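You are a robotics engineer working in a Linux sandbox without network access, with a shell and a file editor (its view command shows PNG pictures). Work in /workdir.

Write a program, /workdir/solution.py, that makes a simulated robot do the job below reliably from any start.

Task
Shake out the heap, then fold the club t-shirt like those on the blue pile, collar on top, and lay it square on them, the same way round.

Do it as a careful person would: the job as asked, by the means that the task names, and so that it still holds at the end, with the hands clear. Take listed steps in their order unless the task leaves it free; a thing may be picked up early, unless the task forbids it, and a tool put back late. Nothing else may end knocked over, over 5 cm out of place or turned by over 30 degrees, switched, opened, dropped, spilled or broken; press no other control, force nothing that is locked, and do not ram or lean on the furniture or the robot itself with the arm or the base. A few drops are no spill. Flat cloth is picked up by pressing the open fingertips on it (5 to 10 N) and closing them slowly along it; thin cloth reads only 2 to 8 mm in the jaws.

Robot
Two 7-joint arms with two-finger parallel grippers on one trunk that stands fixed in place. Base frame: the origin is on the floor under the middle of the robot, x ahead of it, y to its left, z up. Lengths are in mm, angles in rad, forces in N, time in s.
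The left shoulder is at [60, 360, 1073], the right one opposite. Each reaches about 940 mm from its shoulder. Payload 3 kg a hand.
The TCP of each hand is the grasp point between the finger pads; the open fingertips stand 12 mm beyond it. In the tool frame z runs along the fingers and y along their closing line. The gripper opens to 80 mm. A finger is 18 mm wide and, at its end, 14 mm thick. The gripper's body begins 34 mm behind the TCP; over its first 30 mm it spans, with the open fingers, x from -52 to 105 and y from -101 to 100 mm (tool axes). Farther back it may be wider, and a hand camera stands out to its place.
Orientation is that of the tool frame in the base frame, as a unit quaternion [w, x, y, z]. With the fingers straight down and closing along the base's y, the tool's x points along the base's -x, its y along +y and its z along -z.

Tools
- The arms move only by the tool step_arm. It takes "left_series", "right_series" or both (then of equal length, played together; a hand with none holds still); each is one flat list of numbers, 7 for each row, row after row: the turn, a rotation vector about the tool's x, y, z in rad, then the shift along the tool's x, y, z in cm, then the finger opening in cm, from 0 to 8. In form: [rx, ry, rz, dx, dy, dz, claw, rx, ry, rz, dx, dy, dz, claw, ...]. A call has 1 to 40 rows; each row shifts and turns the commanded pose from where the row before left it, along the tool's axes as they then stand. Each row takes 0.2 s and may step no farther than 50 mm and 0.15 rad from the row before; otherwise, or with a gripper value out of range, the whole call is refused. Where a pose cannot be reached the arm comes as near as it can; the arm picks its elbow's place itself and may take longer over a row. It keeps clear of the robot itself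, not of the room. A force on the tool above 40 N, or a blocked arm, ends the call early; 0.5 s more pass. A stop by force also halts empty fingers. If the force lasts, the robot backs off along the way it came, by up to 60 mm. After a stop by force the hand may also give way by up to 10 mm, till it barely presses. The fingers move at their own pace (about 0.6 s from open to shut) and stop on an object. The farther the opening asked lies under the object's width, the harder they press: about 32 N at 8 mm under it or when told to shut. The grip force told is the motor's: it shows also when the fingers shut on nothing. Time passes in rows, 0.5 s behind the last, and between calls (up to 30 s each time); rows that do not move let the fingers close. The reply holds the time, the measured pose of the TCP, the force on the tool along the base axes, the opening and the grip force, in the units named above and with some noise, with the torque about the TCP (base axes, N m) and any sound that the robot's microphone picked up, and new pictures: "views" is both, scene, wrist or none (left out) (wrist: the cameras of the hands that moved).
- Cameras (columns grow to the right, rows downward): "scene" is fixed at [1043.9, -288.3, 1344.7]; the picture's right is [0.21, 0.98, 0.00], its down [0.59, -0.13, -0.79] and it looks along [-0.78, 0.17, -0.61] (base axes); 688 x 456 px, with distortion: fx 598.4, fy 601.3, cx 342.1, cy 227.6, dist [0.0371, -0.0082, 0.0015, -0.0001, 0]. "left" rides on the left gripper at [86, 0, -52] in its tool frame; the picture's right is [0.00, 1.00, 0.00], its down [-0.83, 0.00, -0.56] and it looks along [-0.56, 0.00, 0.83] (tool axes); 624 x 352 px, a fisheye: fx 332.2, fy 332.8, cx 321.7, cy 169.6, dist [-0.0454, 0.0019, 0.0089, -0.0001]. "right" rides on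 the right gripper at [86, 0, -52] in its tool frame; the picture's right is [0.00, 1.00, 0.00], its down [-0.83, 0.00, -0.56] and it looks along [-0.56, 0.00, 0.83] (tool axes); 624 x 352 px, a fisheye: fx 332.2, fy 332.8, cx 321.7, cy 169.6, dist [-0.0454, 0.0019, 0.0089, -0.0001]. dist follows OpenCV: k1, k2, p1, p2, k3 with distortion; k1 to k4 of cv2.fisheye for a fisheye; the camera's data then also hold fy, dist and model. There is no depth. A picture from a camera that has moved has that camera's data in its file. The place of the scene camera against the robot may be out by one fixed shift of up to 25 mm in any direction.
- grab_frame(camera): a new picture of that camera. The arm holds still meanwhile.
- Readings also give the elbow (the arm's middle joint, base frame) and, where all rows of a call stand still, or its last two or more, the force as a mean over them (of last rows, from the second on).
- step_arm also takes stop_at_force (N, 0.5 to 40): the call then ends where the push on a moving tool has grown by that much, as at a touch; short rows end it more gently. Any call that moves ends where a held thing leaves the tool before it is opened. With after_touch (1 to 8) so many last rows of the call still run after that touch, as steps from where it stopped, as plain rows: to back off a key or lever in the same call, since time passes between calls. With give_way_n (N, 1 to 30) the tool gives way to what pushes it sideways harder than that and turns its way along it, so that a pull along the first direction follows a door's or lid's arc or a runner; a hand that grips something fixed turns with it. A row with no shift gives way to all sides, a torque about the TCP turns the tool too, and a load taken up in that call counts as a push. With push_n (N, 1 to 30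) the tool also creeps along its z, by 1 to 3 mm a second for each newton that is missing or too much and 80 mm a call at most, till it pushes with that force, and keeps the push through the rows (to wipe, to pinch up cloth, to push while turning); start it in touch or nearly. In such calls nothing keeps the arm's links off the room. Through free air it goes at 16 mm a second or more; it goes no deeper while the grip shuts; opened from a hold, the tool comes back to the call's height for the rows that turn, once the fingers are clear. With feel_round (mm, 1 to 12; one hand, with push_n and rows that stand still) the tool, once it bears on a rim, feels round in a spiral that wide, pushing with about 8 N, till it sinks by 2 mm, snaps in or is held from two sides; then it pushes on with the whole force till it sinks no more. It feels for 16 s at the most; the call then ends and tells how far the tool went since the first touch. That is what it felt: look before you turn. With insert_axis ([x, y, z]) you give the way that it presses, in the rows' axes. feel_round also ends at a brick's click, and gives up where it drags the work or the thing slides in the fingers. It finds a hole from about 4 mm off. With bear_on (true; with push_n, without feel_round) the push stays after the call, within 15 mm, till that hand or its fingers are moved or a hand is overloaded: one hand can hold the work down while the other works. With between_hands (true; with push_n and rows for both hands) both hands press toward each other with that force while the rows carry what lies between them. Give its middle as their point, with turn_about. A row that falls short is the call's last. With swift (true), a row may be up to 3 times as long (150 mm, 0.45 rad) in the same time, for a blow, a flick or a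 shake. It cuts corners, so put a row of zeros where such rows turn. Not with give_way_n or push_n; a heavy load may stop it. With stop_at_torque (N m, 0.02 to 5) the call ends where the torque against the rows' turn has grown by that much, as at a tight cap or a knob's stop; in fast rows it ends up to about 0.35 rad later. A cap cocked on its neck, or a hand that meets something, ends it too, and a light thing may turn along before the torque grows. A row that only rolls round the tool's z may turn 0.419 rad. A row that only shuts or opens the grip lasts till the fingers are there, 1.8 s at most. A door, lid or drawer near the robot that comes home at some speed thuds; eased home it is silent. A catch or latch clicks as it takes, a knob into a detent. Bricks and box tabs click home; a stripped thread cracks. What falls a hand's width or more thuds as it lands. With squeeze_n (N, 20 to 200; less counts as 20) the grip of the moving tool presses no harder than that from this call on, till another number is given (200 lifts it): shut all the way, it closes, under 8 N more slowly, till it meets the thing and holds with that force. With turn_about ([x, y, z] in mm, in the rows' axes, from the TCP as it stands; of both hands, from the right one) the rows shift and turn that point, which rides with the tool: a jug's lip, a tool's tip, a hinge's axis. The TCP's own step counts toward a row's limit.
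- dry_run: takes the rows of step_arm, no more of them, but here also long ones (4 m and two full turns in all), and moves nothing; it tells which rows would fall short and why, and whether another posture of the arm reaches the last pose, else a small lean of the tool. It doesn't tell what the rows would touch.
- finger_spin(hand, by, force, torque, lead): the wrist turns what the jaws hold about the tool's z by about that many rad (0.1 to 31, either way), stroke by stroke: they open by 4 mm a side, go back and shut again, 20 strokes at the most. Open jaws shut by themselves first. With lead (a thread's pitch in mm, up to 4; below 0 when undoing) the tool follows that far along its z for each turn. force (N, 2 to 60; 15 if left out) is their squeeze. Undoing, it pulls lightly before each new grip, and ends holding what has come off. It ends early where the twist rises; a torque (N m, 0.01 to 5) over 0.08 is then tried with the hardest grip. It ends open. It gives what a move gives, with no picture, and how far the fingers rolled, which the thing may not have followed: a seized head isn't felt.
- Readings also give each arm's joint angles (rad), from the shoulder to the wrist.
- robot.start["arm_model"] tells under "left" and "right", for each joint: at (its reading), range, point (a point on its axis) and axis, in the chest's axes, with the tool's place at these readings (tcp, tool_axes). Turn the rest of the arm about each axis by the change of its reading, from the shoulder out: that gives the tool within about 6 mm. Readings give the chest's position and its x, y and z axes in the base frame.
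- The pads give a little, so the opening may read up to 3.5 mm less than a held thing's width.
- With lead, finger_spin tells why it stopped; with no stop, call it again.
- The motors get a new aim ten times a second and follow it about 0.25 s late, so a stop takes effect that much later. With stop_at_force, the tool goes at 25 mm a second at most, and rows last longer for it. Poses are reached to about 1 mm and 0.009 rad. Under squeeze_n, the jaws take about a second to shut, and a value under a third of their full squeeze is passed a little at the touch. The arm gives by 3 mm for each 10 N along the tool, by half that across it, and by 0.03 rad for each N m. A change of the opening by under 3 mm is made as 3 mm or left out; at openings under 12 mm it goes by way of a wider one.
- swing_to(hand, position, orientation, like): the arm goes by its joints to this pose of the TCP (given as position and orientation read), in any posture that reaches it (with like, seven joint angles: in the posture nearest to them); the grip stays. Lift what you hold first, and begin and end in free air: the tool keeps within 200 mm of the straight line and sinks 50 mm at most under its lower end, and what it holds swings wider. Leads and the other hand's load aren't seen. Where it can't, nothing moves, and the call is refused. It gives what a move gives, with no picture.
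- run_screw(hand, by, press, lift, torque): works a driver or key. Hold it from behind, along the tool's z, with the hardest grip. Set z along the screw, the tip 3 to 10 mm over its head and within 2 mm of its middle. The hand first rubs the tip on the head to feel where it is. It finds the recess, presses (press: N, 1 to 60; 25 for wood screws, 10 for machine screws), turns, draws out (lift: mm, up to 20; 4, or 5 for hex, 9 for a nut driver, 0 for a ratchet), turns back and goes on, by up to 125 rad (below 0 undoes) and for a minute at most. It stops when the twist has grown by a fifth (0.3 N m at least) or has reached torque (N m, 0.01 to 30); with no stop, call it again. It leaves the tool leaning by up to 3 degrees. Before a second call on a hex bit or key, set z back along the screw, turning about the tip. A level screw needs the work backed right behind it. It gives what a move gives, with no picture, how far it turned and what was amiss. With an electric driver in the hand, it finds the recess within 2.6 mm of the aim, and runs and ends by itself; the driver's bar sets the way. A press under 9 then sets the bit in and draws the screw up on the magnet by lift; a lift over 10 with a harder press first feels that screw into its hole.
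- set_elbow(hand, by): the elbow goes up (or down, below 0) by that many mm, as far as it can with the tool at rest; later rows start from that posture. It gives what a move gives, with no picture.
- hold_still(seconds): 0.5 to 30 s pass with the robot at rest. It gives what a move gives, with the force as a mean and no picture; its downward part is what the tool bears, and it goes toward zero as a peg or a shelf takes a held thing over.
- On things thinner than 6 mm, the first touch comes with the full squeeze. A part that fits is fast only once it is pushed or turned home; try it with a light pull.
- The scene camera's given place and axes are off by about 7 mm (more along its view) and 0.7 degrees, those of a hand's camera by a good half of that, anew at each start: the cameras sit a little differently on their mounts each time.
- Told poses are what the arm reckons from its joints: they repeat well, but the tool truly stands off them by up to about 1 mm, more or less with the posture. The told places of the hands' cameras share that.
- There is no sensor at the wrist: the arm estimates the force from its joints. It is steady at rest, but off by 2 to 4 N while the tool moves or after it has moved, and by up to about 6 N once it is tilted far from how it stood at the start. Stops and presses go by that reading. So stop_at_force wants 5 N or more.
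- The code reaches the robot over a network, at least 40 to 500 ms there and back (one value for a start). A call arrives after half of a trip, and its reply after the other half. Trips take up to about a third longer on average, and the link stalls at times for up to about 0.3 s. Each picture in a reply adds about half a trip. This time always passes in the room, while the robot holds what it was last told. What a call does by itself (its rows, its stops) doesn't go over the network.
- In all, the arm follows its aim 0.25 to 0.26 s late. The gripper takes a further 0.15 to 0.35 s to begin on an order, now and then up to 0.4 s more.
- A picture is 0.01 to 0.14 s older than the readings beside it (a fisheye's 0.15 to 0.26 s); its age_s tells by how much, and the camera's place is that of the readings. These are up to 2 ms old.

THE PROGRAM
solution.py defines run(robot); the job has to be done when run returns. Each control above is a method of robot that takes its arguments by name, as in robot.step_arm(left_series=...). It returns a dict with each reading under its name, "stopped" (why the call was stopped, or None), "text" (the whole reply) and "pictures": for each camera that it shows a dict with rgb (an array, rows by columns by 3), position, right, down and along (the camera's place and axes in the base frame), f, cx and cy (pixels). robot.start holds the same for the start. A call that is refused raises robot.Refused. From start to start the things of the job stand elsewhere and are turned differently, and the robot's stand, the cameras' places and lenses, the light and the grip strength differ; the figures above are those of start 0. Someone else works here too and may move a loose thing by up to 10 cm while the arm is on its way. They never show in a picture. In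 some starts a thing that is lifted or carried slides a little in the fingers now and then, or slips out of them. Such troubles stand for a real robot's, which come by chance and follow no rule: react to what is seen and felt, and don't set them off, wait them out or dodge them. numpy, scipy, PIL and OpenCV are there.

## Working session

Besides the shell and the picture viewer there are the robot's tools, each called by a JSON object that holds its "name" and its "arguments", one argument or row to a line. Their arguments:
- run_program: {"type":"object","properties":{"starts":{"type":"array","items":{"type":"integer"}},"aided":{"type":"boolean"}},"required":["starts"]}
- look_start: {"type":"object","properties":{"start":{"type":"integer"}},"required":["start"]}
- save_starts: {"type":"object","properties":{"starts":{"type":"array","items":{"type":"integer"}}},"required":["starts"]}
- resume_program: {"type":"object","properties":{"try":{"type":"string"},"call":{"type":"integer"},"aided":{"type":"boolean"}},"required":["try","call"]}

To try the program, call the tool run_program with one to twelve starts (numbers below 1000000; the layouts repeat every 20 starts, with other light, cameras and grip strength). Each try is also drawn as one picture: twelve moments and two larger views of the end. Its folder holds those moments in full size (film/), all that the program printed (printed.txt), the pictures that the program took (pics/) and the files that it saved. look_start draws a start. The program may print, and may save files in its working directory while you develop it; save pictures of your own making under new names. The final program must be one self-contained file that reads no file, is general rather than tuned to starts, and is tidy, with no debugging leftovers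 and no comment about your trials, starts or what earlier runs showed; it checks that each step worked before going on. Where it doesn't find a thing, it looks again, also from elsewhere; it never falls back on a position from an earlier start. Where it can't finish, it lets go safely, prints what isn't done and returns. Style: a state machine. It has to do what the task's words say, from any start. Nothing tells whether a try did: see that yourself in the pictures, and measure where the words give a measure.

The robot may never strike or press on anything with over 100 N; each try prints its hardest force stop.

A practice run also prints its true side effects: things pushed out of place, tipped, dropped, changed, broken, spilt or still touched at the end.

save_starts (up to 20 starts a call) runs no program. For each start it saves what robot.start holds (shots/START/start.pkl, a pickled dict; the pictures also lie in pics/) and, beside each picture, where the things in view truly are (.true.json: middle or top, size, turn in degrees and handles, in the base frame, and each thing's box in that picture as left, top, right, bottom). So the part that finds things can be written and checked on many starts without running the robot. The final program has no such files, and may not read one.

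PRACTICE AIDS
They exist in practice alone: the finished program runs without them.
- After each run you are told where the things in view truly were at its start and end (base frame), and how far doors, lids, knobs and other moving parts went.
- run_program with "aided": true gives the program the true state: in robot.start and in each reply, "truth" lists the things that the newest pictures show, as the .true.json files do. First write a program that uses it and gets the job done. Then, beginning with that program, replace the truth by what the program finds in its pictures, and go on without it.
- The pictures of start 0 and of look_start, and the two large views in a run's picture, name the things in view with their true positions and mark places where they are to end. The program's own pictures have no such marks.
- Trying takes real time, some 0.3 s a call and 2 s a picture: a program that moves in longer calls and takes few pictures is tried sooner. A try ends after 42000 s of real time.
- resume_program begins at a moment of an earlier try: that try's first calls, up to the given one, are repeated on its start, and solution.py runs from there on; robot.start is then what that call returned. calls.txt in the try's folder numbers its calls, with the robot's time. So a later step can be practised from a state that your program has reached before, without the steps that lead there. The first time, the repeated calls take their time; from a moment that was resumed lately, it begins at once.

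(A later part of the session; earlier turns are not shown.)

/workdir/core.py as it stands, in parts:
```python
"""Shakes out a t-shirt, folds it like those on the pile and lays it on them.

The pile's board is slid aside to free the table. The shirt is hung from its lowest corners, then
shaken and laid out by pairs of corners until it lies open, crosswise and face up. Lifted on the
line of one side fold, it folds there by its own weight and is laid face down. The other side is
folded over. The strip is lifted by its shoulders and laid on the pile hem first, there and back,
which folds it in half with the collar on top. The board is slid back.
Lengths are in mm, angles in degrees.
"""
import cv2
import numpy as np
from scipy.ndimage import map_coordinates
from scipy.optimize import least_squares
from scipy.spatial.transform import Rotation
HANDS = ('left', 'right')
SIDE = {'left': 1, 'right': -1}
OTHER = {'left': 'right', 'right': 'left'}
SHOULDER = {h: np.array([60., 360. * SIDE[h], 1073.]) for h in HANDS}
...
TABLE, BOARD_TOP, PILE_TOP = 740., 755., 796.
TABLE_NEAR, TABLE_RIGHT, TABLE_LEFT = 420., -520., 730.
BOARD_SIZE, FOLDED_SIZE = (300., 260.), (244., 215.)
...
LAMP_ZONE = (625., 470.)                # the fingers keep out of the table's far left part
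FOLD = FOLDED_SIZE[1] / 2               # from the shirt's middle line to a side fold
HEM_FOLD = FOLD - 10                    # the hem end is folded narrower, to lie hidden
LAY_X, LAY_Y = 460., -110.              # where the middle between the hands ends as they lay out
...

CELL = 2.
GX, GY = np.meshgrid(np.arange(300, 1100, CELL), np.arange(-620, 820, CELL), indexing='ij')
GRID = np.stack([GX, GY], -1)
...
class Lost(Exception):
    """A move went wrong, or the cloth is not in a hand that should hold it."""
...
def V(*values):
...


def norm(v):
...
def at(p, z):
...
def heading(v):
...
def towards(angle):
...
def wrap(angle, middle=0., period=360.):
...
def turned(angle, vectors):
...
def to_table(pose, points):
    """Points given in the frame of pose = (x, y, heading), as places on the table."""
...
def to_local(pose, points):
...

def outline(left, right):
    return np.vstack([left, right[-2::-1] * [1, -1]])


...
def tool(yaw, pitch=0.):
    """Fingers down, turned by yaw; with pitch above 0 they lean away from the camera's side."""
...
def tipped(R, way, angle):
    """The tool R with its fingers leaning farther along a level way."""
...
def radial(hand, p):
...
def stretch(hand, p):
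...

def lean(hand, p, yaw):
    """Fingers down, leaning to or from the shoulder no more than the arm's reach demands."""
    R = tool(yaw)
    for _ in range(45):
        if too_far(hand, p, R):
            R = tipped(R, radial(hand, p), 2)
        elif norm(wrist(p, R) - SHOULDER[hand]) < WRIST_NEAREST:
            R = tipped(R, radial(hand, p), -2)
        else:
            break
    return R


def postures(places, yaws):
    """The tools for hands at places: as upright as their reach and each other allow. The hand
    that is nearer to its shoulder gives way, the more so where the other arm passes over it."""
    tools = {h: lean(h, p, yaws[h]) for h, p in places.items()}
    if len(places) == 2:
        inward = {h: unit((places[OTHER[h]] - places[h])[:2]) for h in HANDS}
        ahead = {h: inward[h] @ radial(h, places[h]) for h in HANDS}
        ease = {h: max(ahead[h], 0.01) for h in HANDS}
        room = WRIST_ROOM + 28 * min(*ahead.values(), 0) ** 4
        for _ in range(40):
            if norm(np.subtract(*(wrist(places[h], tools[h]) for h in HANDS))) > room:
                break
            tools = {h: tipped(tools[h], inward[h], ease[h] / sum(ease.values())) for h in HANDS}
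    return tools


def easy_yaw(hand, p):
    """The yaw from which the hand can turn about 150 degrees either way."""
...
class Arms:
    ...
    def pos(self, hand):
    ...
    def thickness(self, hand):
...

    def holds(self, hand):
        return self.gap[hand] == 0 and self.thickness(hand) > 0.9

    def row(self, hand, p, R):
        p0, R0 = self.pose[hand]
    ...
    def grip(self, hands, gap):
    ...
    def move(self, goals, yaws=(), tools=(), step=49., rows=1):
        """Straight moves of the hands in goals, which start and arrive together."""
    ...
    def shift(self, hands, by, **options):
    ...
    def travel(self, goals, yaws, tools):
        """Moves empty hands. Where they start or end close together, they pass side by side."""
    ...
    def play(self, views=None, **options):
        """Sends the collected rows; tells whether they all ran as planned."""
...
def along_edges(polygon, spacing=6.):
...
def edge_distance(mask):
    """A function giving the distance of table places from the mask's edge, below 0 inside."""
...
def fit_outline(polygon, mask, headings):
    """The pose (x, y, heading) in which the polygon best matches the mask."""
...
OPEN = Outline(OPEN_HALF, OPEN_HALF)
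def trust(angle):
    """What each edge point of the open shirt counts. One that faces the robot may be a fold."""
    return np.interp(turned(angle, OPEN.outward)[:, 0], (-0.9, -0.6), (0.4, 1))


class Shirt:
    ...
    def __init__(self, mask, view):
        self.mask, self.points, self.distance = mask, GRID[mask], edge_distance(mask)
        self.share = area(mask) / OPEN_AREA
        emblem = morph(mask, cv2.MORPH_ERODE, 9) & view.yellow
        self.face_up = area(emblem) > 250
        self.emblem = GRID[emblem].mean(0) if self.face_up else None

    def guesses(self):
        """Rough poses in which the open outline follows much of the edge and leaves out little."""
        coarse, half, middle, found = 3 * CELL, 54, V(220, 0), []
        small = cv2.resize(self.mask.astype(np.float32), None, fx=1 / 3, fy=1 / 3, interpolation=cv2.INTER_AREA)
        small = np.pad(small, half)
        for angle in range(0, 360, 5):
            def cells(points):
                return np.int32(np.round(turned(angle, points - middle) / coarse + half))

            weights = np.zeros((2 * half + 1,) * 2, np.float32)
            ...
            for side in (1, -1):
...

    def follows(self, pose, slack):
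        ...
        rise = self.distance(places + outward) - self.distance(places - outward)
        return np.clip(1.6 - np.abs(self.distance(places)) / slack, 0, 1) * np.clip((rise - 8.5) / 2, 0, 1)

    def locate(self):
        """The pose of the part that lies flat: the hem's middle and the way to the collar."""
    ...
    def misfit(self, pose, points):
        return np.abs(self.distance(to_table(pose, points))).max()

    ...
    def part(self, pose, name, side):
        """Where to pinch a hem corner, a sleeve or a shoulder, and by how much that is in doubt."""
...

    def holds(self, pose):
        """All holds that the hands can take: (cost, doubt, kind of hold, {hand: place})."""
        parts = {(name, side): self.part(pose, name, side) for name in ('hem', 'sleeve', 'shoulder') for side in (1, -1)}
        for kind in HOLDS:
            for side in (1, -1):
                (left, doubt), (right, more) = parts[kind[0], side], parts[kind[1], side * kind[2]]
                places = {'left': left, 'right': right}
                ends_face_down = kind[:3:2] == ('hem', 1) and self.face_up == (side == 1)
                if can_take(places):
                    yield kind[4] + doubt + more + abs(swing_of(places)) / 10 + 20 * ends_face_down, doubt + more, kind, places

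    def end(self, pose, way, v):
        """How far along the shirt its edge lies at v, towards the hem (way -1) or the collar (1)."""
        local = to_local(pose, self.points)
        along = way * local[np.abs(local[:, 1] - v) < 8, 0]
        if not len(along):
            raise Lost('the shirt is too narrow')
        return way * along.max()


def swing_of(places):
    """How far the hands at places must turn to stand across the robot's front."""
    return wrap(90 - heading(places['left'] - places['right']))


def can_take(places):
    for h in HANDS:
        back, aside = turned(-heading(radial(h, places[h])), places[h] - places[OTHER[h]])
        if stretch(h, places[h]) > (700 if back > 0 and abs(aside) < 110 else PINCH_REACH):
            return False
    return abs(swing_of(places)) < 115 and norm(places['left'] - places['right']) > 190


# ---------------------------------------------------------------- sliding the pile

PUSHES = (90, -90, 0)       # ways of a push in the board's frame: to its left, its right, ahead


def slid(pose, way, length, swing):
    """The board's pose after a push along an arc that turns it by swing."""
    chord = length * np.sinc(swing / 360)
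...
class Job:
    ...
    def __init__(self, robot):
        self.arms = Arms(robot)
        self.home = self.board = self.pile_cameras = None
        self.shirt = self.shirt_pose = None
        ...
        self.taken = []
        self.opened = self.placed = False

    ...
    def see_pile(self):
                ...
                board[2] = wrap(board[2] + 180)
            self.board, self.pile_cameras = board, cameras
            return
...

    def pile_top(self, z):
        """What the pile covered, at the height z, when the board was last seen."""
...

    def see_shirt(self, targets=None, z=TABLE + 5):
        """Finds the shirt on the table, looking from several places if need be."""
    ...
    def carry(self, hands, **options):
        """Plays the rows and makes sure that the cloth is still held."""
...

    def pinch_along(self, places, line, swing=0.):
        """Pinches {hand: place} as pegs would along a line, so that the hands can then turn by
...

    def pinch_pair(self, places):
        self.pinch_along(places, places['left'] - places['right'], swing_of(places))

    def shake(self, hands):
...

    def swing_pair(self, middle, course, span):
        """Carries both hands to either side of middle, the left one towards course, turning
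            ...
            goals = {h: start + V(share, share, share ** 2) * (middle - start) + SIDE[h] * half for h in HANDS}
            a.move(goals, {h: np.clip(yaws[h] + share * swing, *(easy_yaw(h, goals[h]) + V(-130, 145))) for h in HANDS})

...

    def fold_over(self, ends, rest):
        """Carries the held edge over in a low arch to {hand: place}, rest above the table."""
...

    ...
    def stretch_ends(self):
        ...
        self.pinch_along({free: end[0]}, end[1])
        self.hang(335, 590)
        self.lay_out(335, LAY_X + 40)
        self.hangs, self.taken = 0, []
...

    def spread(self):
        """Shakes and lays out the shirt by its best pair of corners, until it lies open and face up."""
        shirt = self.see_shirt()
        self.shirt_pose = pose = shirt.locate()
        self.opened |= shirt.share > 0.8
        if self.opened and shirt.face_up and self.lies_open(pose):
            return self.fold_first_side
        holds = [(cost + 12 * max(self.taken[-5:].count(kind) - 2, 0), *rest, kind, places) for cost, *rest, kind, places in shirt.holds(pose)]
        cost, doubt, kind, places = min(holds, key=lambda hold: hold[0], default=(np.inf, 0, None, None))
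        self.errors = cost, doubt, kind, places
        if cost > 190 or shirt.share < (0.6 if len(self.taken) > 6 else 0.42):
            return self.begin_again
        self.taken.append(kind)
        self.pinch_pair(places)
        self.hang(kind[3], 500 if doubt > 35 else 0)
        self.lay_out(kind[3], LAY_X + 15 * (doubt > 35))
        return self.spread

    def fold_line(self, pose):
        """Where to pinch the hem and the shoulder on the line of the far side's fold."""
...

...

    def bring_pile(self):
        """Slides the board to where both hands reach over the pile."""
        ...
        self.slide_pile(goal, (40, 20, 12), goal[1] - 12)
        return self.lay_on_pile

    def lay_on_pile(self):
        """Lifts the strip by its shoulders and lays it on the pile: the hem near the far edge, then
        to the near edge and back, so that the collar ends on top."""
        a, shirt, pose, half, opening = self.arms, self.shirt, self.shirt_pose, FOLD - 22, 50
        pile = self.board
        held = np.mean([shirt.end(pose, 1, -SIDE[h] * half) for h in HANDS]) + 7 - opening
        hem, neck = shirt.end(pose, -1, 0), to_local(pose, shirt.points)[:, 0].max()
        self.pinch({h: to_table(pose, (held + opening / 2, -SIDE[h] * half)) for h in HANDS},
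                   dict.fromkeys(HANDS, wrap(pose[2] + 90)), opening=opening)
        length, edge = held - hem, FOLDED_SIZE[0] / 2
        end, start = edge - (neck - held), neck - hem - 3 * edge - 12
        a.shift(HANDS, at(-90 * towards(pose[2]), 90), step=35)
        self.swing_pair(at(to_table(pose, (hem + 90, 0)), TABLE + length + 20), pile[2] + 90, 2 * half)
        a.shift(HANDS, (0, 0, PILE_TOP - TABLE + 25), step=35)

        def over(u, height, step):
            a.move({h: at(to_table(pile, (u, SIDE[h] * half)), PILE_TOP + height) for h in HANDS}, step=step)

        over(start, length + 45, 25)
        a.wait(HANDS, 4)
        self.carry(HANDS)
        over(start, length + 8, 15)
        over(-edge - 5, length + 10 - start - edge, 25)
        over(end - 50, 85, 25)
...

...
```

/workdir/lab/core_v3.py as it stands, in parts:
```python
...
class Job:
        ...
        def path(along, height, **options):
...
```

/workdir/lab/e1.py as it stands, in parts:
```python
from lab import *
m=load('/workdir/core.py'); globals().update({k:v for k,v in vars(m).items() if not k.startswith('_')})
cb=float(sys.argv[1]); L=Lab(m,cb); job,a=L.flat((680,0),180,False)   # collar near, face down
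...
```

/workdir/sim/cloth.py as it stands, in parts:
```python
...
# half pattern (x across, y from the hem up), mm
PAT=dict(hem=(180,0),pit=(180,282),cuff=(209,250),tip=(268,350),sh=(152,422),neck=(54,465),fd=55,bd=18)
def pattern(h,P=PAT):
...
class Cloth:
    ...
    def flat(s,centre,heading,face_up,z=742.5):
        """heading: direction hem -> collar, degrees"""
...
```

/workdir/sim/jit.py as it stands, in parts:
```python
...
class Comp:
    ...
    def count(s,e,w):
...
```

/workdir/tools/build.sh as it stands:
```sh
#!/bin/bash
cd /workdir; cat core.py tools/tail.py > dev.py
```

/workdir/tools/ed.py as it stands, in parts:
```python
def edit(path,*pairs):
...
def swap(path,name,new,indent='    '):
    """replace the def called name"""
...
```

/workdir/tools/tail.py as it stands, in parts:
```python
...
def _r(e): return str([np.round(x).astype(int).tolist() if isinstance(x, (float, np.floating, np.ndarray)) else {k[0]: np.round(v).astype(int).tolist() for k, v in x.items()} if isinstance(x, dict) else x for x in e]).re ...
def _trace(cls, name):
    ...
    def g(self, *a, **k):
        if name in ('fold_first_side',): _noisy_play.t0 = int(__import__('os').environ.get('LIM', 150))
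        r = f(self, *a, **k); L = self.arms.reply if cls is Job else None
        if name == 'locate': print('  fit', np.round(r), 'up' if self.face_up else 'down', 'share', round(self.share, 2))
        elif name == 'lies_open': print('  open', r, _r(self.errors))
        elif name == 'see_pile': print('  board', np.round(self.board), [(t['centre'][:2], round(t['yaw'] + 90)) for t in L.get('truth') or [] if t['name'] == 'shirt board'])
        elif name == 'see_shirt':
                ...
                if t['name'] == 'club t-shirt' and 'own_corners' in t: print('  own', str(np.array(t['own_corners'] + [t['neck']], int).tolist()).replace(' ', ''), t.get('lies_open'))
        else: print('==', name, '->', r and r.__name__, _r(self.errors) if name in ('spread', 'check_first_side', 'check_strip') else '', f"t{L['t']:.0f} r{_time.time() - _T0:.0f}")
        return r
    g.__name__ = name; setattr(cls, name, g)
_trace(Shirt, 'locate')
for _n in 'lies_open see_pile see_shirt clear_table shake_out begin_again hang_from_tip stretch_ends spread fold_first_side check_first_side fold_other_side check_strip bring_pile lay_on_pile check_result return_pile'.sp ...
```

View /workdir/view/a.png

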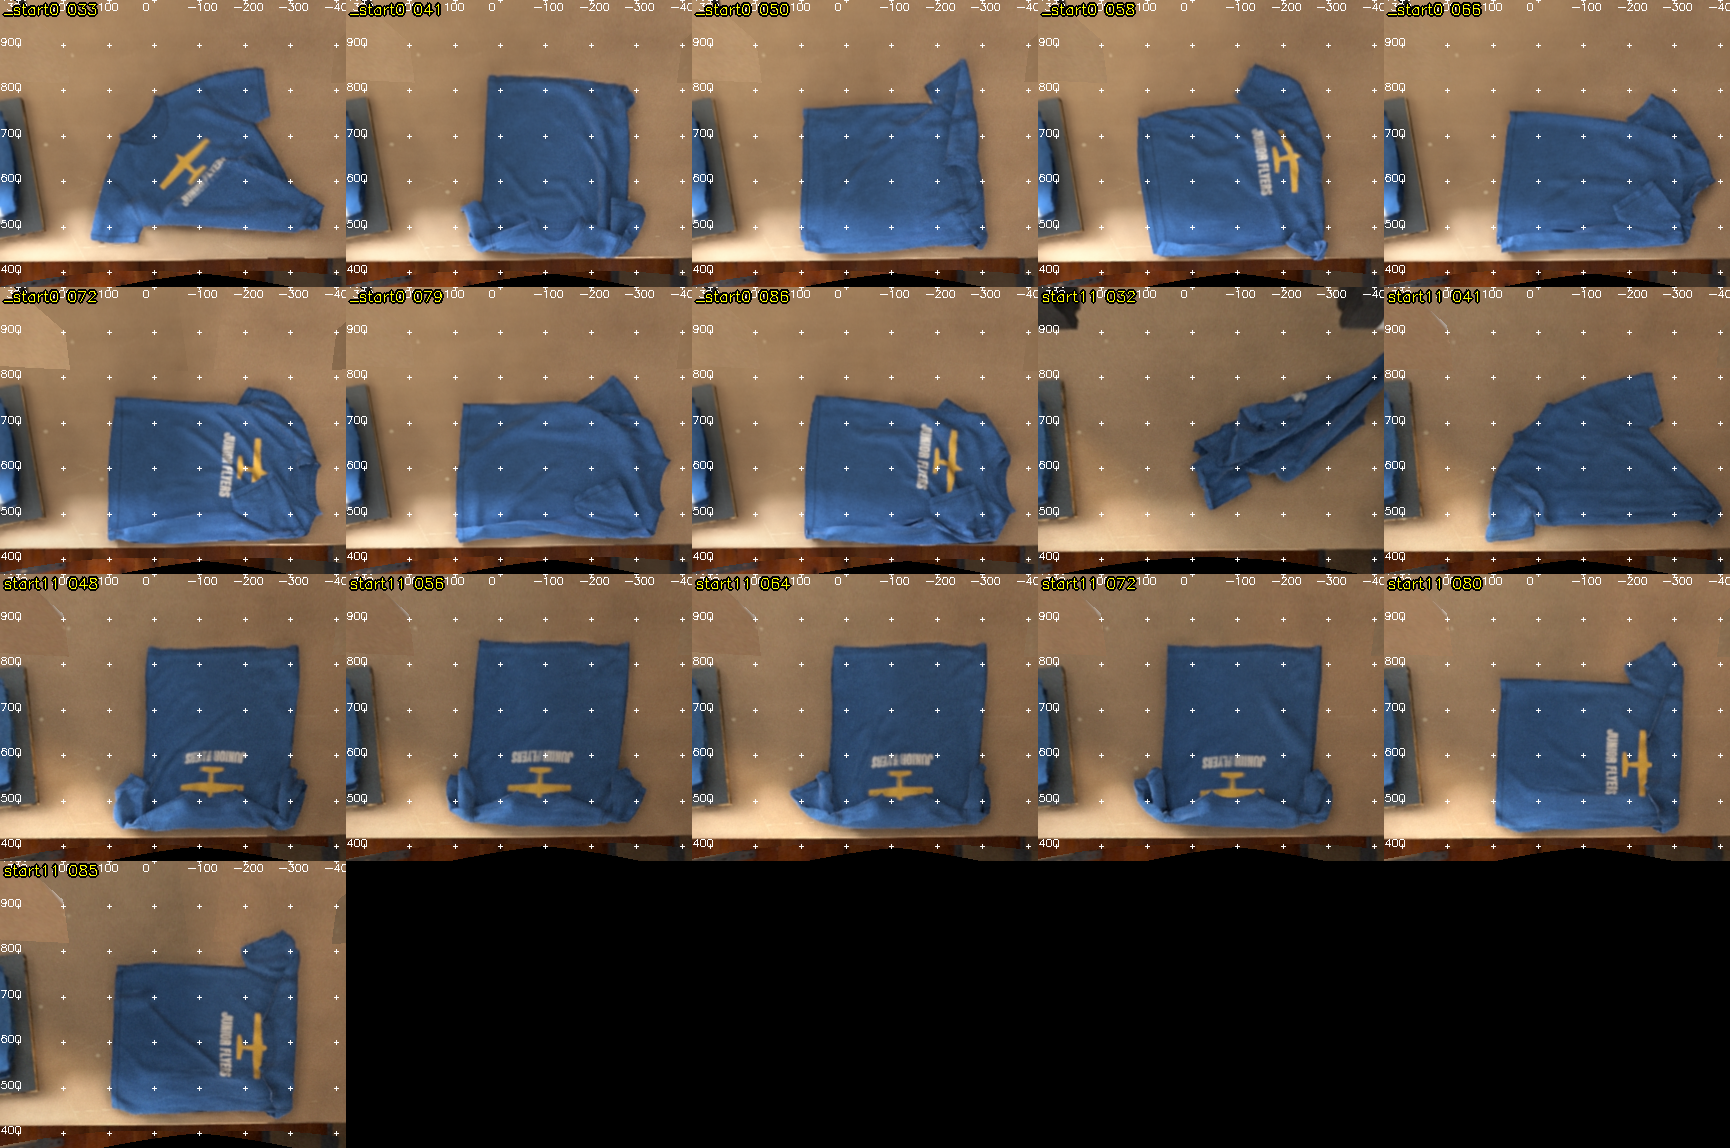

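```bash
cd /workdir && cat runs/010_start0/printed.txt | cut -c1-220
```

```text
 #1 look n7 2+0.8 l[549,150,1213]e0 g79.9 q0.1,1.6 r[509,-190,1212]e0 g79.9 q0.1,1.6 
  board [632. 101. -16.] []
 #2 push n30 9+1.1 l[718,85,830]e1 g79.9 q-0.4,1.3 r[400,-369,1120]e1 g79.9 q-0.0,1.3 
 #3 look n14 13+1.0 l[541,226,1212]e1 g79.9 q0.0,1.6 r[509,-190,1213]e1 g79.9 q0.1,1.6 
  board [646. 228.  10.] []
 #4 push n29 20+1.2 l[642,249,830]e2 g79.9 q-0.5,0.9 r[400,-370,1121]e1 g79.9 q-0.0,1.3 
 #5 look n14 24+0.9 l[524,407,1213]e2 g79.9 q-0.0,1.6 r[510,-189,1213]e1 g79.9 q0.1,1.6 
  board [618. 396.  10.] []
== clear_table -> shake_out  t24 r54
 #6 look n9 27+1.2 l[540,31,1212]e1 g79.9 q0.1,1.7 r[539,-229,1213]e1 g79.9 q0.1,1.6 
  own [[702,-225,742],[626,-243,741],[604,-122,741],[682,-293,743],[530,-167,741]] 0.17
 #7 shake_out n13 36+6.2 l[400,371,1120]e1 g79.9 q-0.1,1.2 r[624,-219,873]e1 g4.1 q-0.1,0.7 
 #8 shake_out n11 39+0.8 r[630,61,1240]e1 g4.1 q-0.1,1.5 
 #9 shake n9 42+1.1 r[630,60,1240]e1 g4.1 q-0.1,1.5 
 #10 look n33 50+1.4 l[540,31,1213]e1 g79.9 q0.1,1.7 r[540,-230,1214]e1 g79.9 q0.1,1.6 
  own [[629,-81,778],[625,-128,767],[514,-55,745],[694,-48,745],[528,-103,741]] 0.23
== shake_out -> hang_from_tip  t50 r394
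 #11 pinch n25 56+1.8 l[683,-62,774]e2 g4.1 q-0.4,0.9 r[401,-370,1120]e1 g79.9 q0.0,1.3 
 #12 hang_from n14 60+0.7 l[631,-109,1371]e2 g4.1 q-0.2,1.1 
 #13 shake n9 64+1.9 l[630,-108,1371]e2 g4.1 q-0.2,1.1 
 #14 hang_from n25 69+0.9 l[800,202,831]e2 g4.1 q-0.2,1.0 
== hang_from_tip -> stretch_ends  t69 r706
 #15 look n7 72+0.8 r[540,-179,1213]e1 g79.9 q0.1,1.6 
  own [[622,-74,752],[673,-247,742],[621,-205,745],[797,216,824],[673,18,742]] 0.32
 #16 pinch n14 82+7.2 l[801,202,831]e2 g4.1 q-0.2,1.0 r[658,-223,775]e1 g3.0 q-0.3,0.6 
 #17 hang n8 84+0.8 l[640,109,1131]e2 g4.1 q-0.1,1.3 r[641,-327,1131]e2 g3.0 q-0.0,1.2 
 #18 hang n6 86+0.7 l[641,127,1131]e58 g4.1 q-0.1,1.3 r[642,-346,1130]e59 g3.0 q-0.0,1.2 in row 2 (left hand): the force on the tool changed by as much
 #19 shake n10 89+0.9 l[641,118,1130]e1 g4.1 q-0.1,1.3 r[640,-336,1130]e1 g3.0 q-0.0,1.2 
 #20 lay_out n23 94+0.8 l[500,118,762]e1 g3.7 q-0.3,0.3 r[499,-336,762]e1 g2.6 q-0.4,0.2 
== stretch_ends -> spread  t94 r1212
 #21 look n13 98+1.1 l[539,30,1212]e1 g79.9 q0.0,1.7 r[538,-230,1212]e1 g79.9 q0.1,1.6 
  own [[641,-213,742],[515,-369,742],[855,-230,743],[488,139,750],[745,34,742]] 0.69
  fit [ 419. -297.   46.] up share 0.67
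 #22 pinch n17 108+6.5 l[597,91,774]e1 g4.1 q-0.3,0.5 r[800,-105,773]e2 g3.3 q-0.5,0.9 
 #23 hang n11 111+0.8 l[641,33,1200]e2 g4.1 q-0.2,1.6 r[640,-252,1199]e1 g3.3 q-0.0,1.4 
 #24 shake n9 114+1.0 l[639,32,1201]e1 g4.1 q-0.2,1.6 r[639,-251,1201]e2 g3.3 q-0.0,1.4 
 #25 lay_out n27 120+0.7 l[461,32,763]e1 g3.7 q-0.6,0.4 r[459,-252,762]e1 g3.3 q-0.5,0.2 
== spread -> spread [63,3,(shoulder,shoulder,-1,405,55),{l:[596,91],r:[801,-105]}] t120 r1672
 #26 look n15 124+1.2 l[540,31,1212]e1 g79.9 q-0.0,1.7 r[538,-230,1213]e1 g79.9 q0.1,1.6 
  own [[838,32,742],[787,-296,749],[529,-321,746],[513,39,745],[512,-122,746]] 0.73
  fit [ 821. -154.  177.] down share 0.71
 #27 pinch n16 134+6.7 l[814,10,777]e1 g3.7 q-0.6,0.5 r[470,18,774]e2 g7.0 q-0.6,0.5 
 #28 hang n17 138+0.7 l[640,53,1219]e1 g3.3 q-0.1,1.6 r[640,-273,1220]e1 g6.7 q-0.1,1.5 
 #29 hang n6 141+1.8 l[640,97,1220]e43 g3.3 q-0.1,1.5 r[640,-316,1220]e44 g3.3 q-0.1,1.5 in row 4 (left hand): the force on the tool changed by as much
 #30 shake n10 144+1.1 l[640,88,1219]e1 g3.3 q-0.1,1.6 r[640,-306,1220]e0 g3.3 q-0.1,1.5 
 #31 lay_out n25 150+0.8 l[476,88,762]e1 g3.3 q-0.1,0.3 r[474,-306,764]e2 g3.3 q-0.9,0.3 
== spread -> spread [87,58,(hem,shoulder,1,425,0),{l:[813,9],r:[472,19]}] t150 r2304
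 #32 look n15 158+5.5 l[540,30,1212]e0 g79.5 q0.1,1.7 r[538,-230,1213]e2 g79.5 q0.3,1.7 
  own [[454,98,742],[756,95,742],[860,-264,761],[535,-257,746],[587,-239,746]] 0.75
  fit [584.  96. 271.] down share 0.73
 #33 pinch n17 169+7.0 l[743,77,774]e1 g3.3 q-0.2,0.9 r[844,-250,776]e1 g5.5 q1.0,1.0 
 #34 hang n11 172+1.0 l[639,62,1255]e1 g3.3 q-0.1,1.7 r[639,-282,1256]e1 g5.5 q0.5,1.7 
 #35 shake n9 175+1.4 l[640,60,1254]e1 g3.3 q-0.1,1.7 r[640,-282,1255]e1 g5.5 q0.6,1.7 
 #36 lay_out n26 181+0.8 l[460,62,762]e0 g3.3 q-0.3,0.3 r[460,-282,764]e2 g5.5 q1.4,0.7 
== spread -> spread [51,19,(hem,sleeve,1,460,30),{l:[742,77],r:[844,-250]}] t181 r3118
 #37 look n15 185+1.3 l[538,30,1212]e1 g79.5 q0.1,1.7 r[539,-232,1214]e2 g79.9 q0.5,1.8 
  own [[739,126,744],[461,75,747],[452,-293,782],[845,-152,748],[635,-252,741]] 0.77
  fit [562. 107. 279.] up share 0.76
 #38 pinch n16 196+6.9 l[724,101,774]e0 g3.7 q-0.3,0.8 r[751,-240,775]e2 g5.2 q1.2,1.1 
 #39 hang n10 198+0.8 l[639,54,1220]e2 g3.7 q-0.1,1.6 r[640,-274,1220]e1 g5.2 q0.8,1.7 
 #40 hang n6 201+1.2 l[639,85,1220]e55 g3.7 q-0.1,1.5 r[640,-305,1221]e55 g5.2 q0.7,1.7 in row 3 (left hand): the force on the tool changed by as much
 #41 shake n10 204+1.7 l[639,76,1220]e2 g3.7 q-0.1,1.6 r[639,-295,1221]e1 g5.2 q0.7,1.7 
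 #42 lay_out n25 211+1.6 l[476,76,762]e1 g3.7 q-0.4,0.3 r[474,-296,764]e2 g4.8 q1.5,0.8 
== spread -> spread [86,66,(hem,shoulder,1,425,0),{l:[723,101],r:[752,-240]}] t211 r3927
 #43 look n15 215+1.2 l[539,30,1213]e0 g79.9 q0.0,1.7 r[539,-231,1214]e2 g79.9 q0.3,1.7 
  own [[476,96,746],[739,69,742],[774,-264,741],[592,-251,763],[568,-337,768]] 0.72
  fit [580.  83. 264.] down share 0.71
 #44 pinch n18 226+7.0 l[737,46,774]e1 g3.7 q-0.4,0.9 r[672,-335,774]e1 g3.0 q1.2,1.0 
 #45 hang n10 228+0.7 l[640,84,1219]e1 g3.7 q-0.2,1.6 r[639,-303,1220]e1 g3.0 q0.6,1.6 
 #46 shake n9 231+1.1 l[640,83,1220]e0 g3.7 q-0.2,1.6 r[639,-303,1220]e1 g3.0 q0.6,1.6 
 #47 lay_out n25 237+0.8 l[461,83,762]e1 g3.7 q-0.6,0.3 r[458,-304,763]e2 g3.0 q1.4,0.6 
== spread -> spread [10,9,(hem,shoulder,1,425,0),{l:[736,46],r:[674,-335]}] t237 r4609
 #48 look n15 242+2.0 l[539,30,1212]e1 g79.5 q-0.0,1.7 r[538,-230,1213]e1 g79.9 q0.2,1.7 
  own [[732,96,742],[451,104,752],[582,-267,750],[748,-232,748],[550,-358,742]] 0.77
  fit [576. 101. 267.] up share 0.77
 #49 pinch n17 253+7.0 l[738,70,774]e1 g4.1 q-0.6,0.9 r[690,-308,774]e1 g3.7 q1.0,0.9 
 #50 hang n10 255+0.8 l[639,81,1220]e1 g4.1 q-0.3,1.6 r[639,-301,1220]e1 g3.7 q0.5,1.6 
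 #51 shake n9 259+1.8 l[640,81,1220]e1 g4.1 q-0.3,1.6 r[638,-300,1220]e2 g3.7 q0.6,1.6 
 #52 lay_out n25 266+1.6 l[461,80,762]e1 g4.1 q-0.8,0.4 r[459,-300,762]e1 g3.3 q1.4,0.6 
== spread -> spread [44,12,(hem,shoulder,1,425,0),{l:[738,69],r:[691,-308]}] t266 r5166
 #53 look n15 270+1.3 l[538,30,1212]e1 g79.9 q-0.1,1.7 r[538,-230,1213]e1 g79.5 q0.2,1.7 
  own [[451,104,748],[709,89,742],[790,-259,741],[569,-258,753],[568,-356,742]] 0.74
  fit [559.  99. 271.] down share 0.73
 #54 pinch n17 280+7.1 l[723,66,774]e1 g3.3 q-0.8,1.0 r[696,-302,774]e2 g3.7 q-0.3,0.6 
 #55 hang n10 283+0.8 l[639,74,1220]e1 g3.3 q-0.5,1.6 r[639,-294,1219]e1 g3.7 q-0.0,1.5 
 #56 shake n9 287+2.0 l[639,75,1220]e1 g3.3 q-0.5,1.6 r[637,-294,1221]e3 g3.7 q-0.0,1.5 
 #57 lay_out n25 294+1.7 l[460,74,762]e1 g3.3 q-1.1,0.6 r[458,-294,763]e2 g3.3 q-0.1,0.1 
== spread -> spread [58,33,(hem,shoulder,1,425,0),{l:[723,66],r:[698,-302]}] t294 r5957
 #58 look n15 302+5.6 l[539,31,1212]e1 g79.5 q-0.2,1.7 r[538,-230,1213]e2 g79.9 q0.1,1.6 
Traceback (most recent call last):
  File "solution.py", line 1058, in run
    Job(robot).run()
    ~~~~~~~~~~~~~~^^
  File "solution.py", line 1048, in run
    state = state()
  File "solution.py", line 1083, in g
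    r = f(self, *a, **k); L = self.arms.reply if cls is Job else None
  File "solution.py", line 906, in spread
    shirt = self.see_shirt()
  File "solution.py", line 1083, in g
    r = f(self, *a, **k); L = self.arms.reply if cls is Job else None
  File "solution.py", line 659, in see_shirt
    view = PlanView(self.look(places), z, self.board)
                    ~~~~~~~~~^^^^^^^^
  File "solution.py", line 616, in look
    ran = a.play(views='wrist')
  File "solution.py", line 1074, in _noisy_play
    if L['t'] > _LIMIT + _noisy_play.t0: raise SystemError('practice limit')
                                         ^^^^^^^^^^^^^^^^^^^^^^^^^^^^^^^^^^^
SystemError: practice limit
```

```bash
cd /workdir && cat lab/est.py lab/samples.py; grep -n -B2 -A3 "limit" runs/010_start11/printed.txt | cut -c1-230 | head -30
```

```text
import sys,time; sys.path[:0]=['/workdir','/workdir/tools','/workdir/lab']
from core import *
OUTLINE = np.vstack([OPEN_HALF, OPEN_HALF[-2::-1] * (1, -1)])
def edge_points(polygon, spacing=6.):
    points = along_edges(polygon, spacing)
    way = np.roll(points, -1, 0) - points
    return points + way / 2, way[:, ::-1] * (-1, 1) / norm(way)[:, None]
EDGE, OUTWARD = edge_points(OUTLINE)
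def turned(angle, v): return to_table(V(0, 0, angle), v)
def weight(angle):
    return np.interp(turned(angle, OUTWARD)[:, 0], (-0.9, -0.6), (0.4, 1))
def guesses(mask):
    coarse, half = 3 * CELL, 54
    small = np.pad(cv2.resize(mask.astype(np.float32), None, fx=1 / 3, fy=1 / 3, interpolation=cv2.INTER_AREA), half)
    middle, found = V(220, 0), []
    for angle in range(0, 360, 5):
        kernel = np.zeros((2 * half + 1,) * 2, np.float32)
        cv2.fillPoly(kernel, [np.int32(np.round(turned(angle, OUTLINE - middle)[:, ::-1] / coarse + half))], coarse ** 2 / LAM)
        for side in (1, -1):
            cells = np.int32(np.round(turned(angle, EDGE - middle - side * 8 * OUTWARD) / coarse + half))
            np.add.at(kernel, tuple(cells.T), side * 6 * weight(angle))
        _, score, _, (column, row) = cv2.minMaxLoc(cv2.matchTemplate(small, kernel, cv2.TM_CCORR))
        place = GRID[0, 0] + coarse * V(row, column) + CELL
        found.append((score, V(*(place - turned(angle, middle)), angle)))
    peaks = [f for k, f in enumerate(found) if f[0] >= max(found[k - 1][0], found[(k + 1) % len(found)][0])]
    return [pose for _, pose in sorted(peaks, key=lambda f: -f[0])[:8]]
LAM = 60
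def matched(distance, pose, slack=9):
    p, n = to_table(pose, EDGE), turned(pose[2], OUTWARD)
    return np.clip(1.6 - np.abs(distance(p)) / slack, 0, 1) * np.clip((distance(p + 6 * n) - distance(p - 6 * n) - 8.5) / 2, 0, 1)
def locate(sh):
    distance, fits = edge_distance(sh.mask), []
    for pose in guesses(sh.mask):
        for slack in (14, 9):
            w = matched(distance, pose, slack) * weight(pose[2]); start = pose
            pose = least_squares(lambda q: np.r_[w * distance(to_table(q, EDGE)), 0.3 * (q - start)], pose, loss='soft_l1', f_scale=3., max_nfev=10).x
        m = matched(distance, pose)
        score = 6 * m @ weight(pose[2]) - area(sh.mask & ~paint(to_table(pose, EDGE + 10 * OUTWARD))) / LAM
        if sh.face_up: score += np.interp(norm(to_local(pose, sh.emblem) - EMBLEM), (30, 90), (200, 0))
        fits.append((score, pose, m))
    return sorted(fits, key=lambda f: -f[0])
if __name__=='__main__':
    from samples import S, top, mont, load; import os
    I=[];N=[]
    for r,n in S[1:]:
        C=[load(f'runs/{r}/pics/{n}_{h}.png') for h in HANDS if os.path.exists(f'runs/{r}/pics/{n}_{h}.png')]
        v=PlanView(C,745,V(650,474,4) if '009' in r else V(650,480,0)); sh=Shirt(largest(v.blue),v); t=time.time(); F=locate(sh); t=time.time()-t
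        im=top('runs/'+r,n,s=1.8,x0=390,x1=1000,y0=-400,y1=330); px=lambda p:np.int32((V(330,1000)-p[...,::-1])/1.8)
        F2=[f for f in F if abs(wrap(f[1][2]-F[0][1][2]))>25]
        cv2.polylines(im,[px(to_table(F2[0][1],OUTLINE))],True,(120,120,120),1)
        for p,k in zip(px(to_table(F[0][1],EDGE)),F[0][2]): cv2.circle(im,tuple(map(int,p)),1,(0,255,0) if k>.5 else (0,0,255),-1)
        I.append(im); N.append(f'{n} {F[0][0]:.0f} / {F2[0][0]:.0f} s{sh.share:.2f} {t:.1f}s')
    mont(I,'view/a.png',4,1,N)
import sys; sys.path.insert(0,'/workdir/tools')
from top import *
S=[('009_start11',n) for n in ('027','036','044','052','060','067','073','080')]+[('006_start18',n) for n in ('027','039')]+[('006_start11',n) for n in ('029','039','048')]
if __name__=='__main__':
    I=[top('runs/'+r,n,s=1.8,x0=390,x1=1000,y0=-400,y1=330) for r,n in S[1:]]
    mont(I,'view/a.png',4,1,[r+' '+n for r,n in S[1:]])
84-  own [[780,81,742],[470,76,742],[512,-238,741],[840,-286,748],[584,-254,746]] 0.76
85-  fit [590.  90. 267.] up share 0.76
86: #56 pinch n16 268+1.6 l[750,66,755]e19 g43.8 q-0.3,0.9 r[825,-272,756]e19 g43.5 q0.4,0.9 in row 14 (right hand): the force on the tool passed its limit
87-Trying again: a hand was stopped
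88- #57 recover n1 273+5.7 l[750,65,756]e1 g4.2 q-0.3,0.9 r[826,-272,756]e1 g2.4 q0.4,0.9 
89- #58 recover n3 276+1.5 l[750,66,846]e0 g40.2 q-0.3,1.0 r[824,-271,847]e1 g40.2 q0.4,1.0 
--
117-    ran = self.arms.play(**options)
118-  File "solution.py", line 1074, in _noisy_play
119:    if L['t'] > _LIMIT + _noisy_play.t0: raise SystemError('practice limit')
120-                                         ^^^^^^^^^^^^^^^^^^^^^^^^^^^^^^^^^^^
121:SystemError: practice limit
```

```bash
cd /workdir && cat > lab/mk7.py <<'EOF'
import sys,shutil; sys.path.insert(0,'/workdir/tools')
from ed import *
shutil.copy('/workdir/lab/core_v6.py','/workdir/core.py'); P='/workdir/core.py'
s=open(P).read()
head=s[:s.index('import cv2')]
edit(P,head,'''"""Shakes out a t-shirt, folds it like those on the pile and lays it on them.

The pile's board is slid aside to free the table. The shirt is hung from its lowest corners, then
shaken and drawn over the table's edge by pairs of corners until it lies open, crosswise and face
up. Lifted on the line of a fold, a side falls behind the body and is tucked under as the shirt is
laid down again; so are both sides folded. The strip is lifted by its middle and trailed onto the
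pile, collar on top. The board is slid back.
Lengths are in mm, angles in degrees.
"""
from collections import namedtuple
from itertools import product

''',
s[s.index('FOLD = FOLDED_SIZE'):s.index('CELL = 2.')],'''LAY_REACH = 815
LAY_Y = -110.                           # where the shirt is hung and trailed out
LENGTH, FOLD = 238., 105.               # the folded shirt's length and half width
HEM_FOLD = FOLD - 9                     # the hem end is folded narrower, to lie hidden
BEND = 14.                              # a fold comes to lie this far short of the pinched line

# Half of the shirt's outline: (from the hem towards the collar, from the middle line).
HEM, ARMPIT, CUFF, SLEEVE, SEAM, NECK, NAPE = (np.array(p, float) for p in (
    (0, 166), (276, 167), (263, 200), (342, 265), (417, 152), (465, 56), (450, 0)))
OPEN_HALF = np.array([HEM, ARMPIT, CUFF, SLEEVE, SEAM, NECK, NAPE])
FOLDED_HALF = np.array([(0, HEM_FOLD), (440, FOLD), NECK, NAPE])
COLLAR = np.array([(448, 90), NECK, NAPE, NECK * (1, -1), (448, -90)])
OPEN_AREA = 176600.
EMBLEM = np.array([317., 0.])

# What is held together with a hem corner: the part, 1 if it is on the same side of the shirt,
# how far the shirt then hangs down, and a cost: the lower, the better it comes to lie.
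PARTNERS = (('sleeve', 1, 480, 0), ('shoulder', 1, 400, 20), ('hem', -1, 445, 45))
Hold = namedtuple('Hold', 'cost part hem_hand depth places')

''',
'''def outline(left, right):''','''def within(errors, limits):
    return all(np.abs(errors) < limits)


def outline(left, right):''',
'''def lean(hand, p, yaw):
    """Fingers down, leaning to or from the shoulder no more than the arm's reach demands."""
    R = tool(yaw)
''','''def lean(hand, p, R):
    """The tool R, leaning to or from the shoulder no more than the arm's reach demands."""
''',
'''def postures(places, yaws):
    """The tools for hands at places: as upright as their reach and each other allow. The hand
    that is nearer to its shoulder gives way, the more so where the other arm passes over it."""
    tools = {h: lean(h, p, yaws[h]) for h, p in places.items()}''','''def postures(places, yaws, tilt=np.eye(3)):
    """The tools for hands at places: upright or tilted, as far as their reach and each other allow.
    The hand that is nearer to its shoulder gives way, the more so where the other arm passes over it."""
    tools = {h: lean(h, p, tilt @ tool(yaws[h])) for h, p in places.items()}''',
'self.gap[hand] == 0 and self.thickness(hand) > 0.9','self.gap[hand] == 0 and 0.9 < self.thickness(hand) < 32',
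'''    """What each edge point of the open shirt counts. One that faces the robot may be a fold."""
    return np.interp(turned(angle, OPEN.outward)[:, 0], (-0.9, -0.6), (0.4, 1))''','''    """What each edge point of the open shirt counts. One that faces away from the robot may be a fold."""
    return np.interp(turned(angle, OPEN.outward)[:, 0], (0.6, 0.9), (1, 0.4))''',
'''        self.mask, self.points, self.distance = mask, GRID[mask], edge_distance(mask)
''','''        edge = np.searchsorted(GX[:, 0], TABLE_NEAR + 4)
        self.mask, self.points = mask, GRID[mask]
        self.overhung = mask[np.maximum(np.arange(len(mask)), edge)]    # carried on past the table's edge
        self.distance = edge_distance(self.overhung)
''',
'''        small = cv2.resize(self.mask.astype(np.float32), None, fx=1 / 3, fy=1 / 3, interpolation=cv2.INTER_AREA)
        small = np.pad(small, half)''','''        small = cv2.resize(self.overhung.astype(np.float32), None, fx=1 / 3, fy=1 / 3, interpolation=cv2.INTER_AREA)
        small = np.pad(small, half, 'edge')''',
'''        return np.clip(1.6 - np.abs(self.distance(places)) / slack, 0, 1) * np.clip((rise - 8.5) / 2, 0, 1)''',
'''        near = np.clip(1.6 - np.abs(self.distance(places)) / slack, 0, 1)
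        return near * np.clip((rise - 8.5) / 2, 0, 1) * (places[:, 0] > TABLE_NEAR)''',
'''        return np.abs(self.distance(to_table(pose, points))).max()''','''        """How far the edge is from points of the outline. Past the table's edge, cloth must hang."""
        places = to_table(pose, points)
        distance = self.distance(places)
        return np.where(places[:, 0] > TABLE_NEAR + 15, np.abs(distance), distance).max(initial=0)''',
)
swap(P,'holds','''
    def holds(self, hand):
        return self.gap[hand] == 0 and 0.9 < self.thickness(hand) < 32
''')
s=open(P).read()
a=s.index('    def holds(self, pose):'); b=s.index('def swing_of')
s=s[:a]+'''    def holds(self, pose):
        """All holds that the hands can take. Only hanging from the hem undoes a fold across the shirt."""
        parts = {(name, side): self.part(pose, name, side) for name, *_ in PARTNERS for side in (1, -1)}
        folded_across = self.misfit(pose, COLLAR) > 30
        for (name, same, depth, cost), side, hand in product(PARTNERS, (1, -1), HANDS):
            (corner, doubt), (partner, more) = parts['hem', side], parts[name, side * same]
            places = {hand: corner, OTHER[hand]: partner}
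            ends_face_down = self.face_up != (side * same == SIDE[hand])
            if can_take(places):
                cost += doubt + more + abs(swing_of(places)) / 10 + (25 * ends_face_down + 70 * folded_across) * (same == 1)
                yield Hold(cost, name, hand, depth, places)

    def end(self, pose, way, v):
        """How far along the shirt its edge lies at v, towards the hem (way -1) or the collar (1)."""
        local = to_local(pose, self.points)
        along = way * local[np.abs(local[:, 1] - v) < 8, 0]
        if not len(along):
            raise Lost('the shirt is not where it should be')
        return way * along.max()

    def side(self, pose, way, u):
        """How far from the shirt's middle line its edge lies at u, to the left (way 1) or the right (-1)."""
        return self.end(pose + (0, 0, 90), way, -u)

    def side_line(self, pose, way):
        """The straight line along a folded side: its v at the hem and at the shoulder, and the most
        that the edge departs from it."""
        along = np.linspace(45, 395, 15)
        edge = [self.side(pose, way, u) for u in along]
        line = np.polyfit(along, edge, 1)
        return np.polyval(line, (0, 440)), np.abs(np.polyval(line, along) - edge).max()

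    def fold_places(self, pose, hem, top):
        """Where to pinch the hem at v = hem and the shoulder at v = top."""
        hand = hem_hand(pose)
        return {hand: to_table(pose, (self.end(pose, -1, hem) + 16, hem)),
                OTHER[hand]: to_table(pose, (self.end(pose, 1, top) - 20, top))}

    def near_fold(self, pose):
        near = -SIDE[hem_hand(pose)]
        return self.fold_places(pose, near * (HEM_FOLD + BEND), near * (FOLD + BEND))

    def lies_open(self, pose):
        """Whether the shirt lies face up and crosswise, with its hem, collar and near side flat."""
        if not self.face_up:
            return False
        near = V(1, -SIDE[hem_hand(pose)])
        parts = (np.linspace((25, HEM[1]), (230, HEM[1]), 8), np.linspace((0, HEM[1] - 25), (0, -80), 8),
                 COLLAR, np.array([SEAM, (390, 193)]))
        errors = [*(self.misfit(pose, part * near) for part in parts), norm(to_local(pose, self.emblem) - EMBLEM)]
        if not within([*errors, wrap(pose[2], 90, 180) - 90], (18, 22, 20, 24, 45, 35)):
            return False
        places = self.near_fold(pose)
        return can_take(places) and min(p[0] for p in places.values()) > TABLE_NEAR + 28


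def hem_hand(pose):
    """The hand on whose side the hem of a crosswise shirt lies."""
    return 'left' if wrap(pose[2]) < 0 else 'right'


'''+s[b:]
open(P,'w').write(s)
swap(P,'pile_top','')
edit(P,'self.home = self.board = self.pile_cameras = None','self.home = self.board = None',
'self.board, self.pile_cameras = board, cameras','self.board = board',
'self.opened = self.placed = False','self.placed = False')
swap(P,'pinch','''
    def pinch(self, places, yaws, floor=TABLE, slide=(0, 0)):
        """Presses the open fingertips on the cloth, shuts them and lifts a little. A slide before
        they shut spares the cloth on that side from being drawn in."""
        a, opening = self.arms, 44.
        holding = {h: a.pos(h) for h in HANDS if a.holds(h)}
        tools = postures({**holding, **{h: at(p, floor + 12) for h, p in places.items()}}, {**a.yaw, **yaws})
        above = {h: at(p, floor + 60 + np.abs(tools[h][2]) @ (9, opening / 2 + 7, 12)) for h, p in places.items()}
        a.gap.update(dict.fromkeys(places, opening))
        if holding:
            a.move({**holding, **above}, yaws, tools)
        else:
            a.travel(above, yaws, tools)
        a.shift(places, (0, 0, -48))
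        a.shift(places, (0, 0, -12), rows=2)
        if any(slide):
            a.shift(places, at(slide, 0), rows=2)
        a.grip(places, 0.)
        a.shift(places, (0, 0, 22))
        if not a.play():
            if any(a.pos(h)[2] > above[h][2] - 35 for h in places):
                raise Lost('a hand did not get to the cloth')
            a.grip(places, 0.)
            a.shift(places, (0, 0, 22))
        self.carry([*holding, *places])
''')
swap(P,'pinch_along','''
    def pinch_along(self, places, line, swing=0., **options):
        """Pinches {hand: place} as pegs would along a line, so that the hands can then turn by
        swing. A hand that has to lean far closes across its lean instead."""
        yaws = {h: heading(radial(h, p)) if stretch(h, p) > 780 else
                wrap(heading(line), easy_yaw(h, p) + 5 - swing / 2, 180) for h, p in places.items()}
        self.pinch(places, yaws, **options)
''')
swap(P,'pinch_pair','''
    def pinch_pair(self, places, **options):
        self.pinch_along(places, places['left'] - places['right'], swing_of(places), **options)
''')
swap(P,'let_go','''
    def let_go(self, hands):
        self.arms.grip(hands, 40.)
        self.arms.shift(hands, (0, 0, 90))

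    def put_down(self, goals, way):
        """Brings the held edge down to goals with the fingers pointing a little along way, lets
        go and strokes the edge flat that way."""
        a, tilt = self.arms, tipped(np.eye(3), way, 20)
        a.move(goals, tools=postures(goals, a.yaw, tilt), step=28)
        self.carry(HANDS)
        a.grip(HANDS, 32.)
        for rise in (6, 90):
            goals = {h: p + at(22 * way, rise) for h, p in goals.items()}
            a.move(goals, tools=postures(goals, a.yaw, tilt), step=12 if rise < 10 else 49)
            way = way / 4
''')
edit(P,'def swing_pair(self, middle, course, span):','def swing_pair(self, middle, course, span, step=49.):',
'''            a.move(goals, {h: np.clip(yaws[h] + share * swing, *(easy_yaw(h, goals[h]) + V(-130, 145))) for h in HANDS})''',
'''            limits = {h: easy_yaw(h, goals[h]) + V(-130, 145) for h in HANDS}
            a.move(goals, {h: np.clip(yaws[h] + share * swing, *limits[h]) for h in HANDS}, step=step)''')
swap(P,'hang','''
    def hang(self, y, depth, longest):
        """Lifts the shirt across the robot's front, draws it taut, to longest at most, and shakes it."""
        a = self.arms
        span = max(norm(a.span()) - 15, 215)
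        self.swing_pair(V(480, y, TABLE + depth + 55), 90, span)
        self.carry(HANDS)
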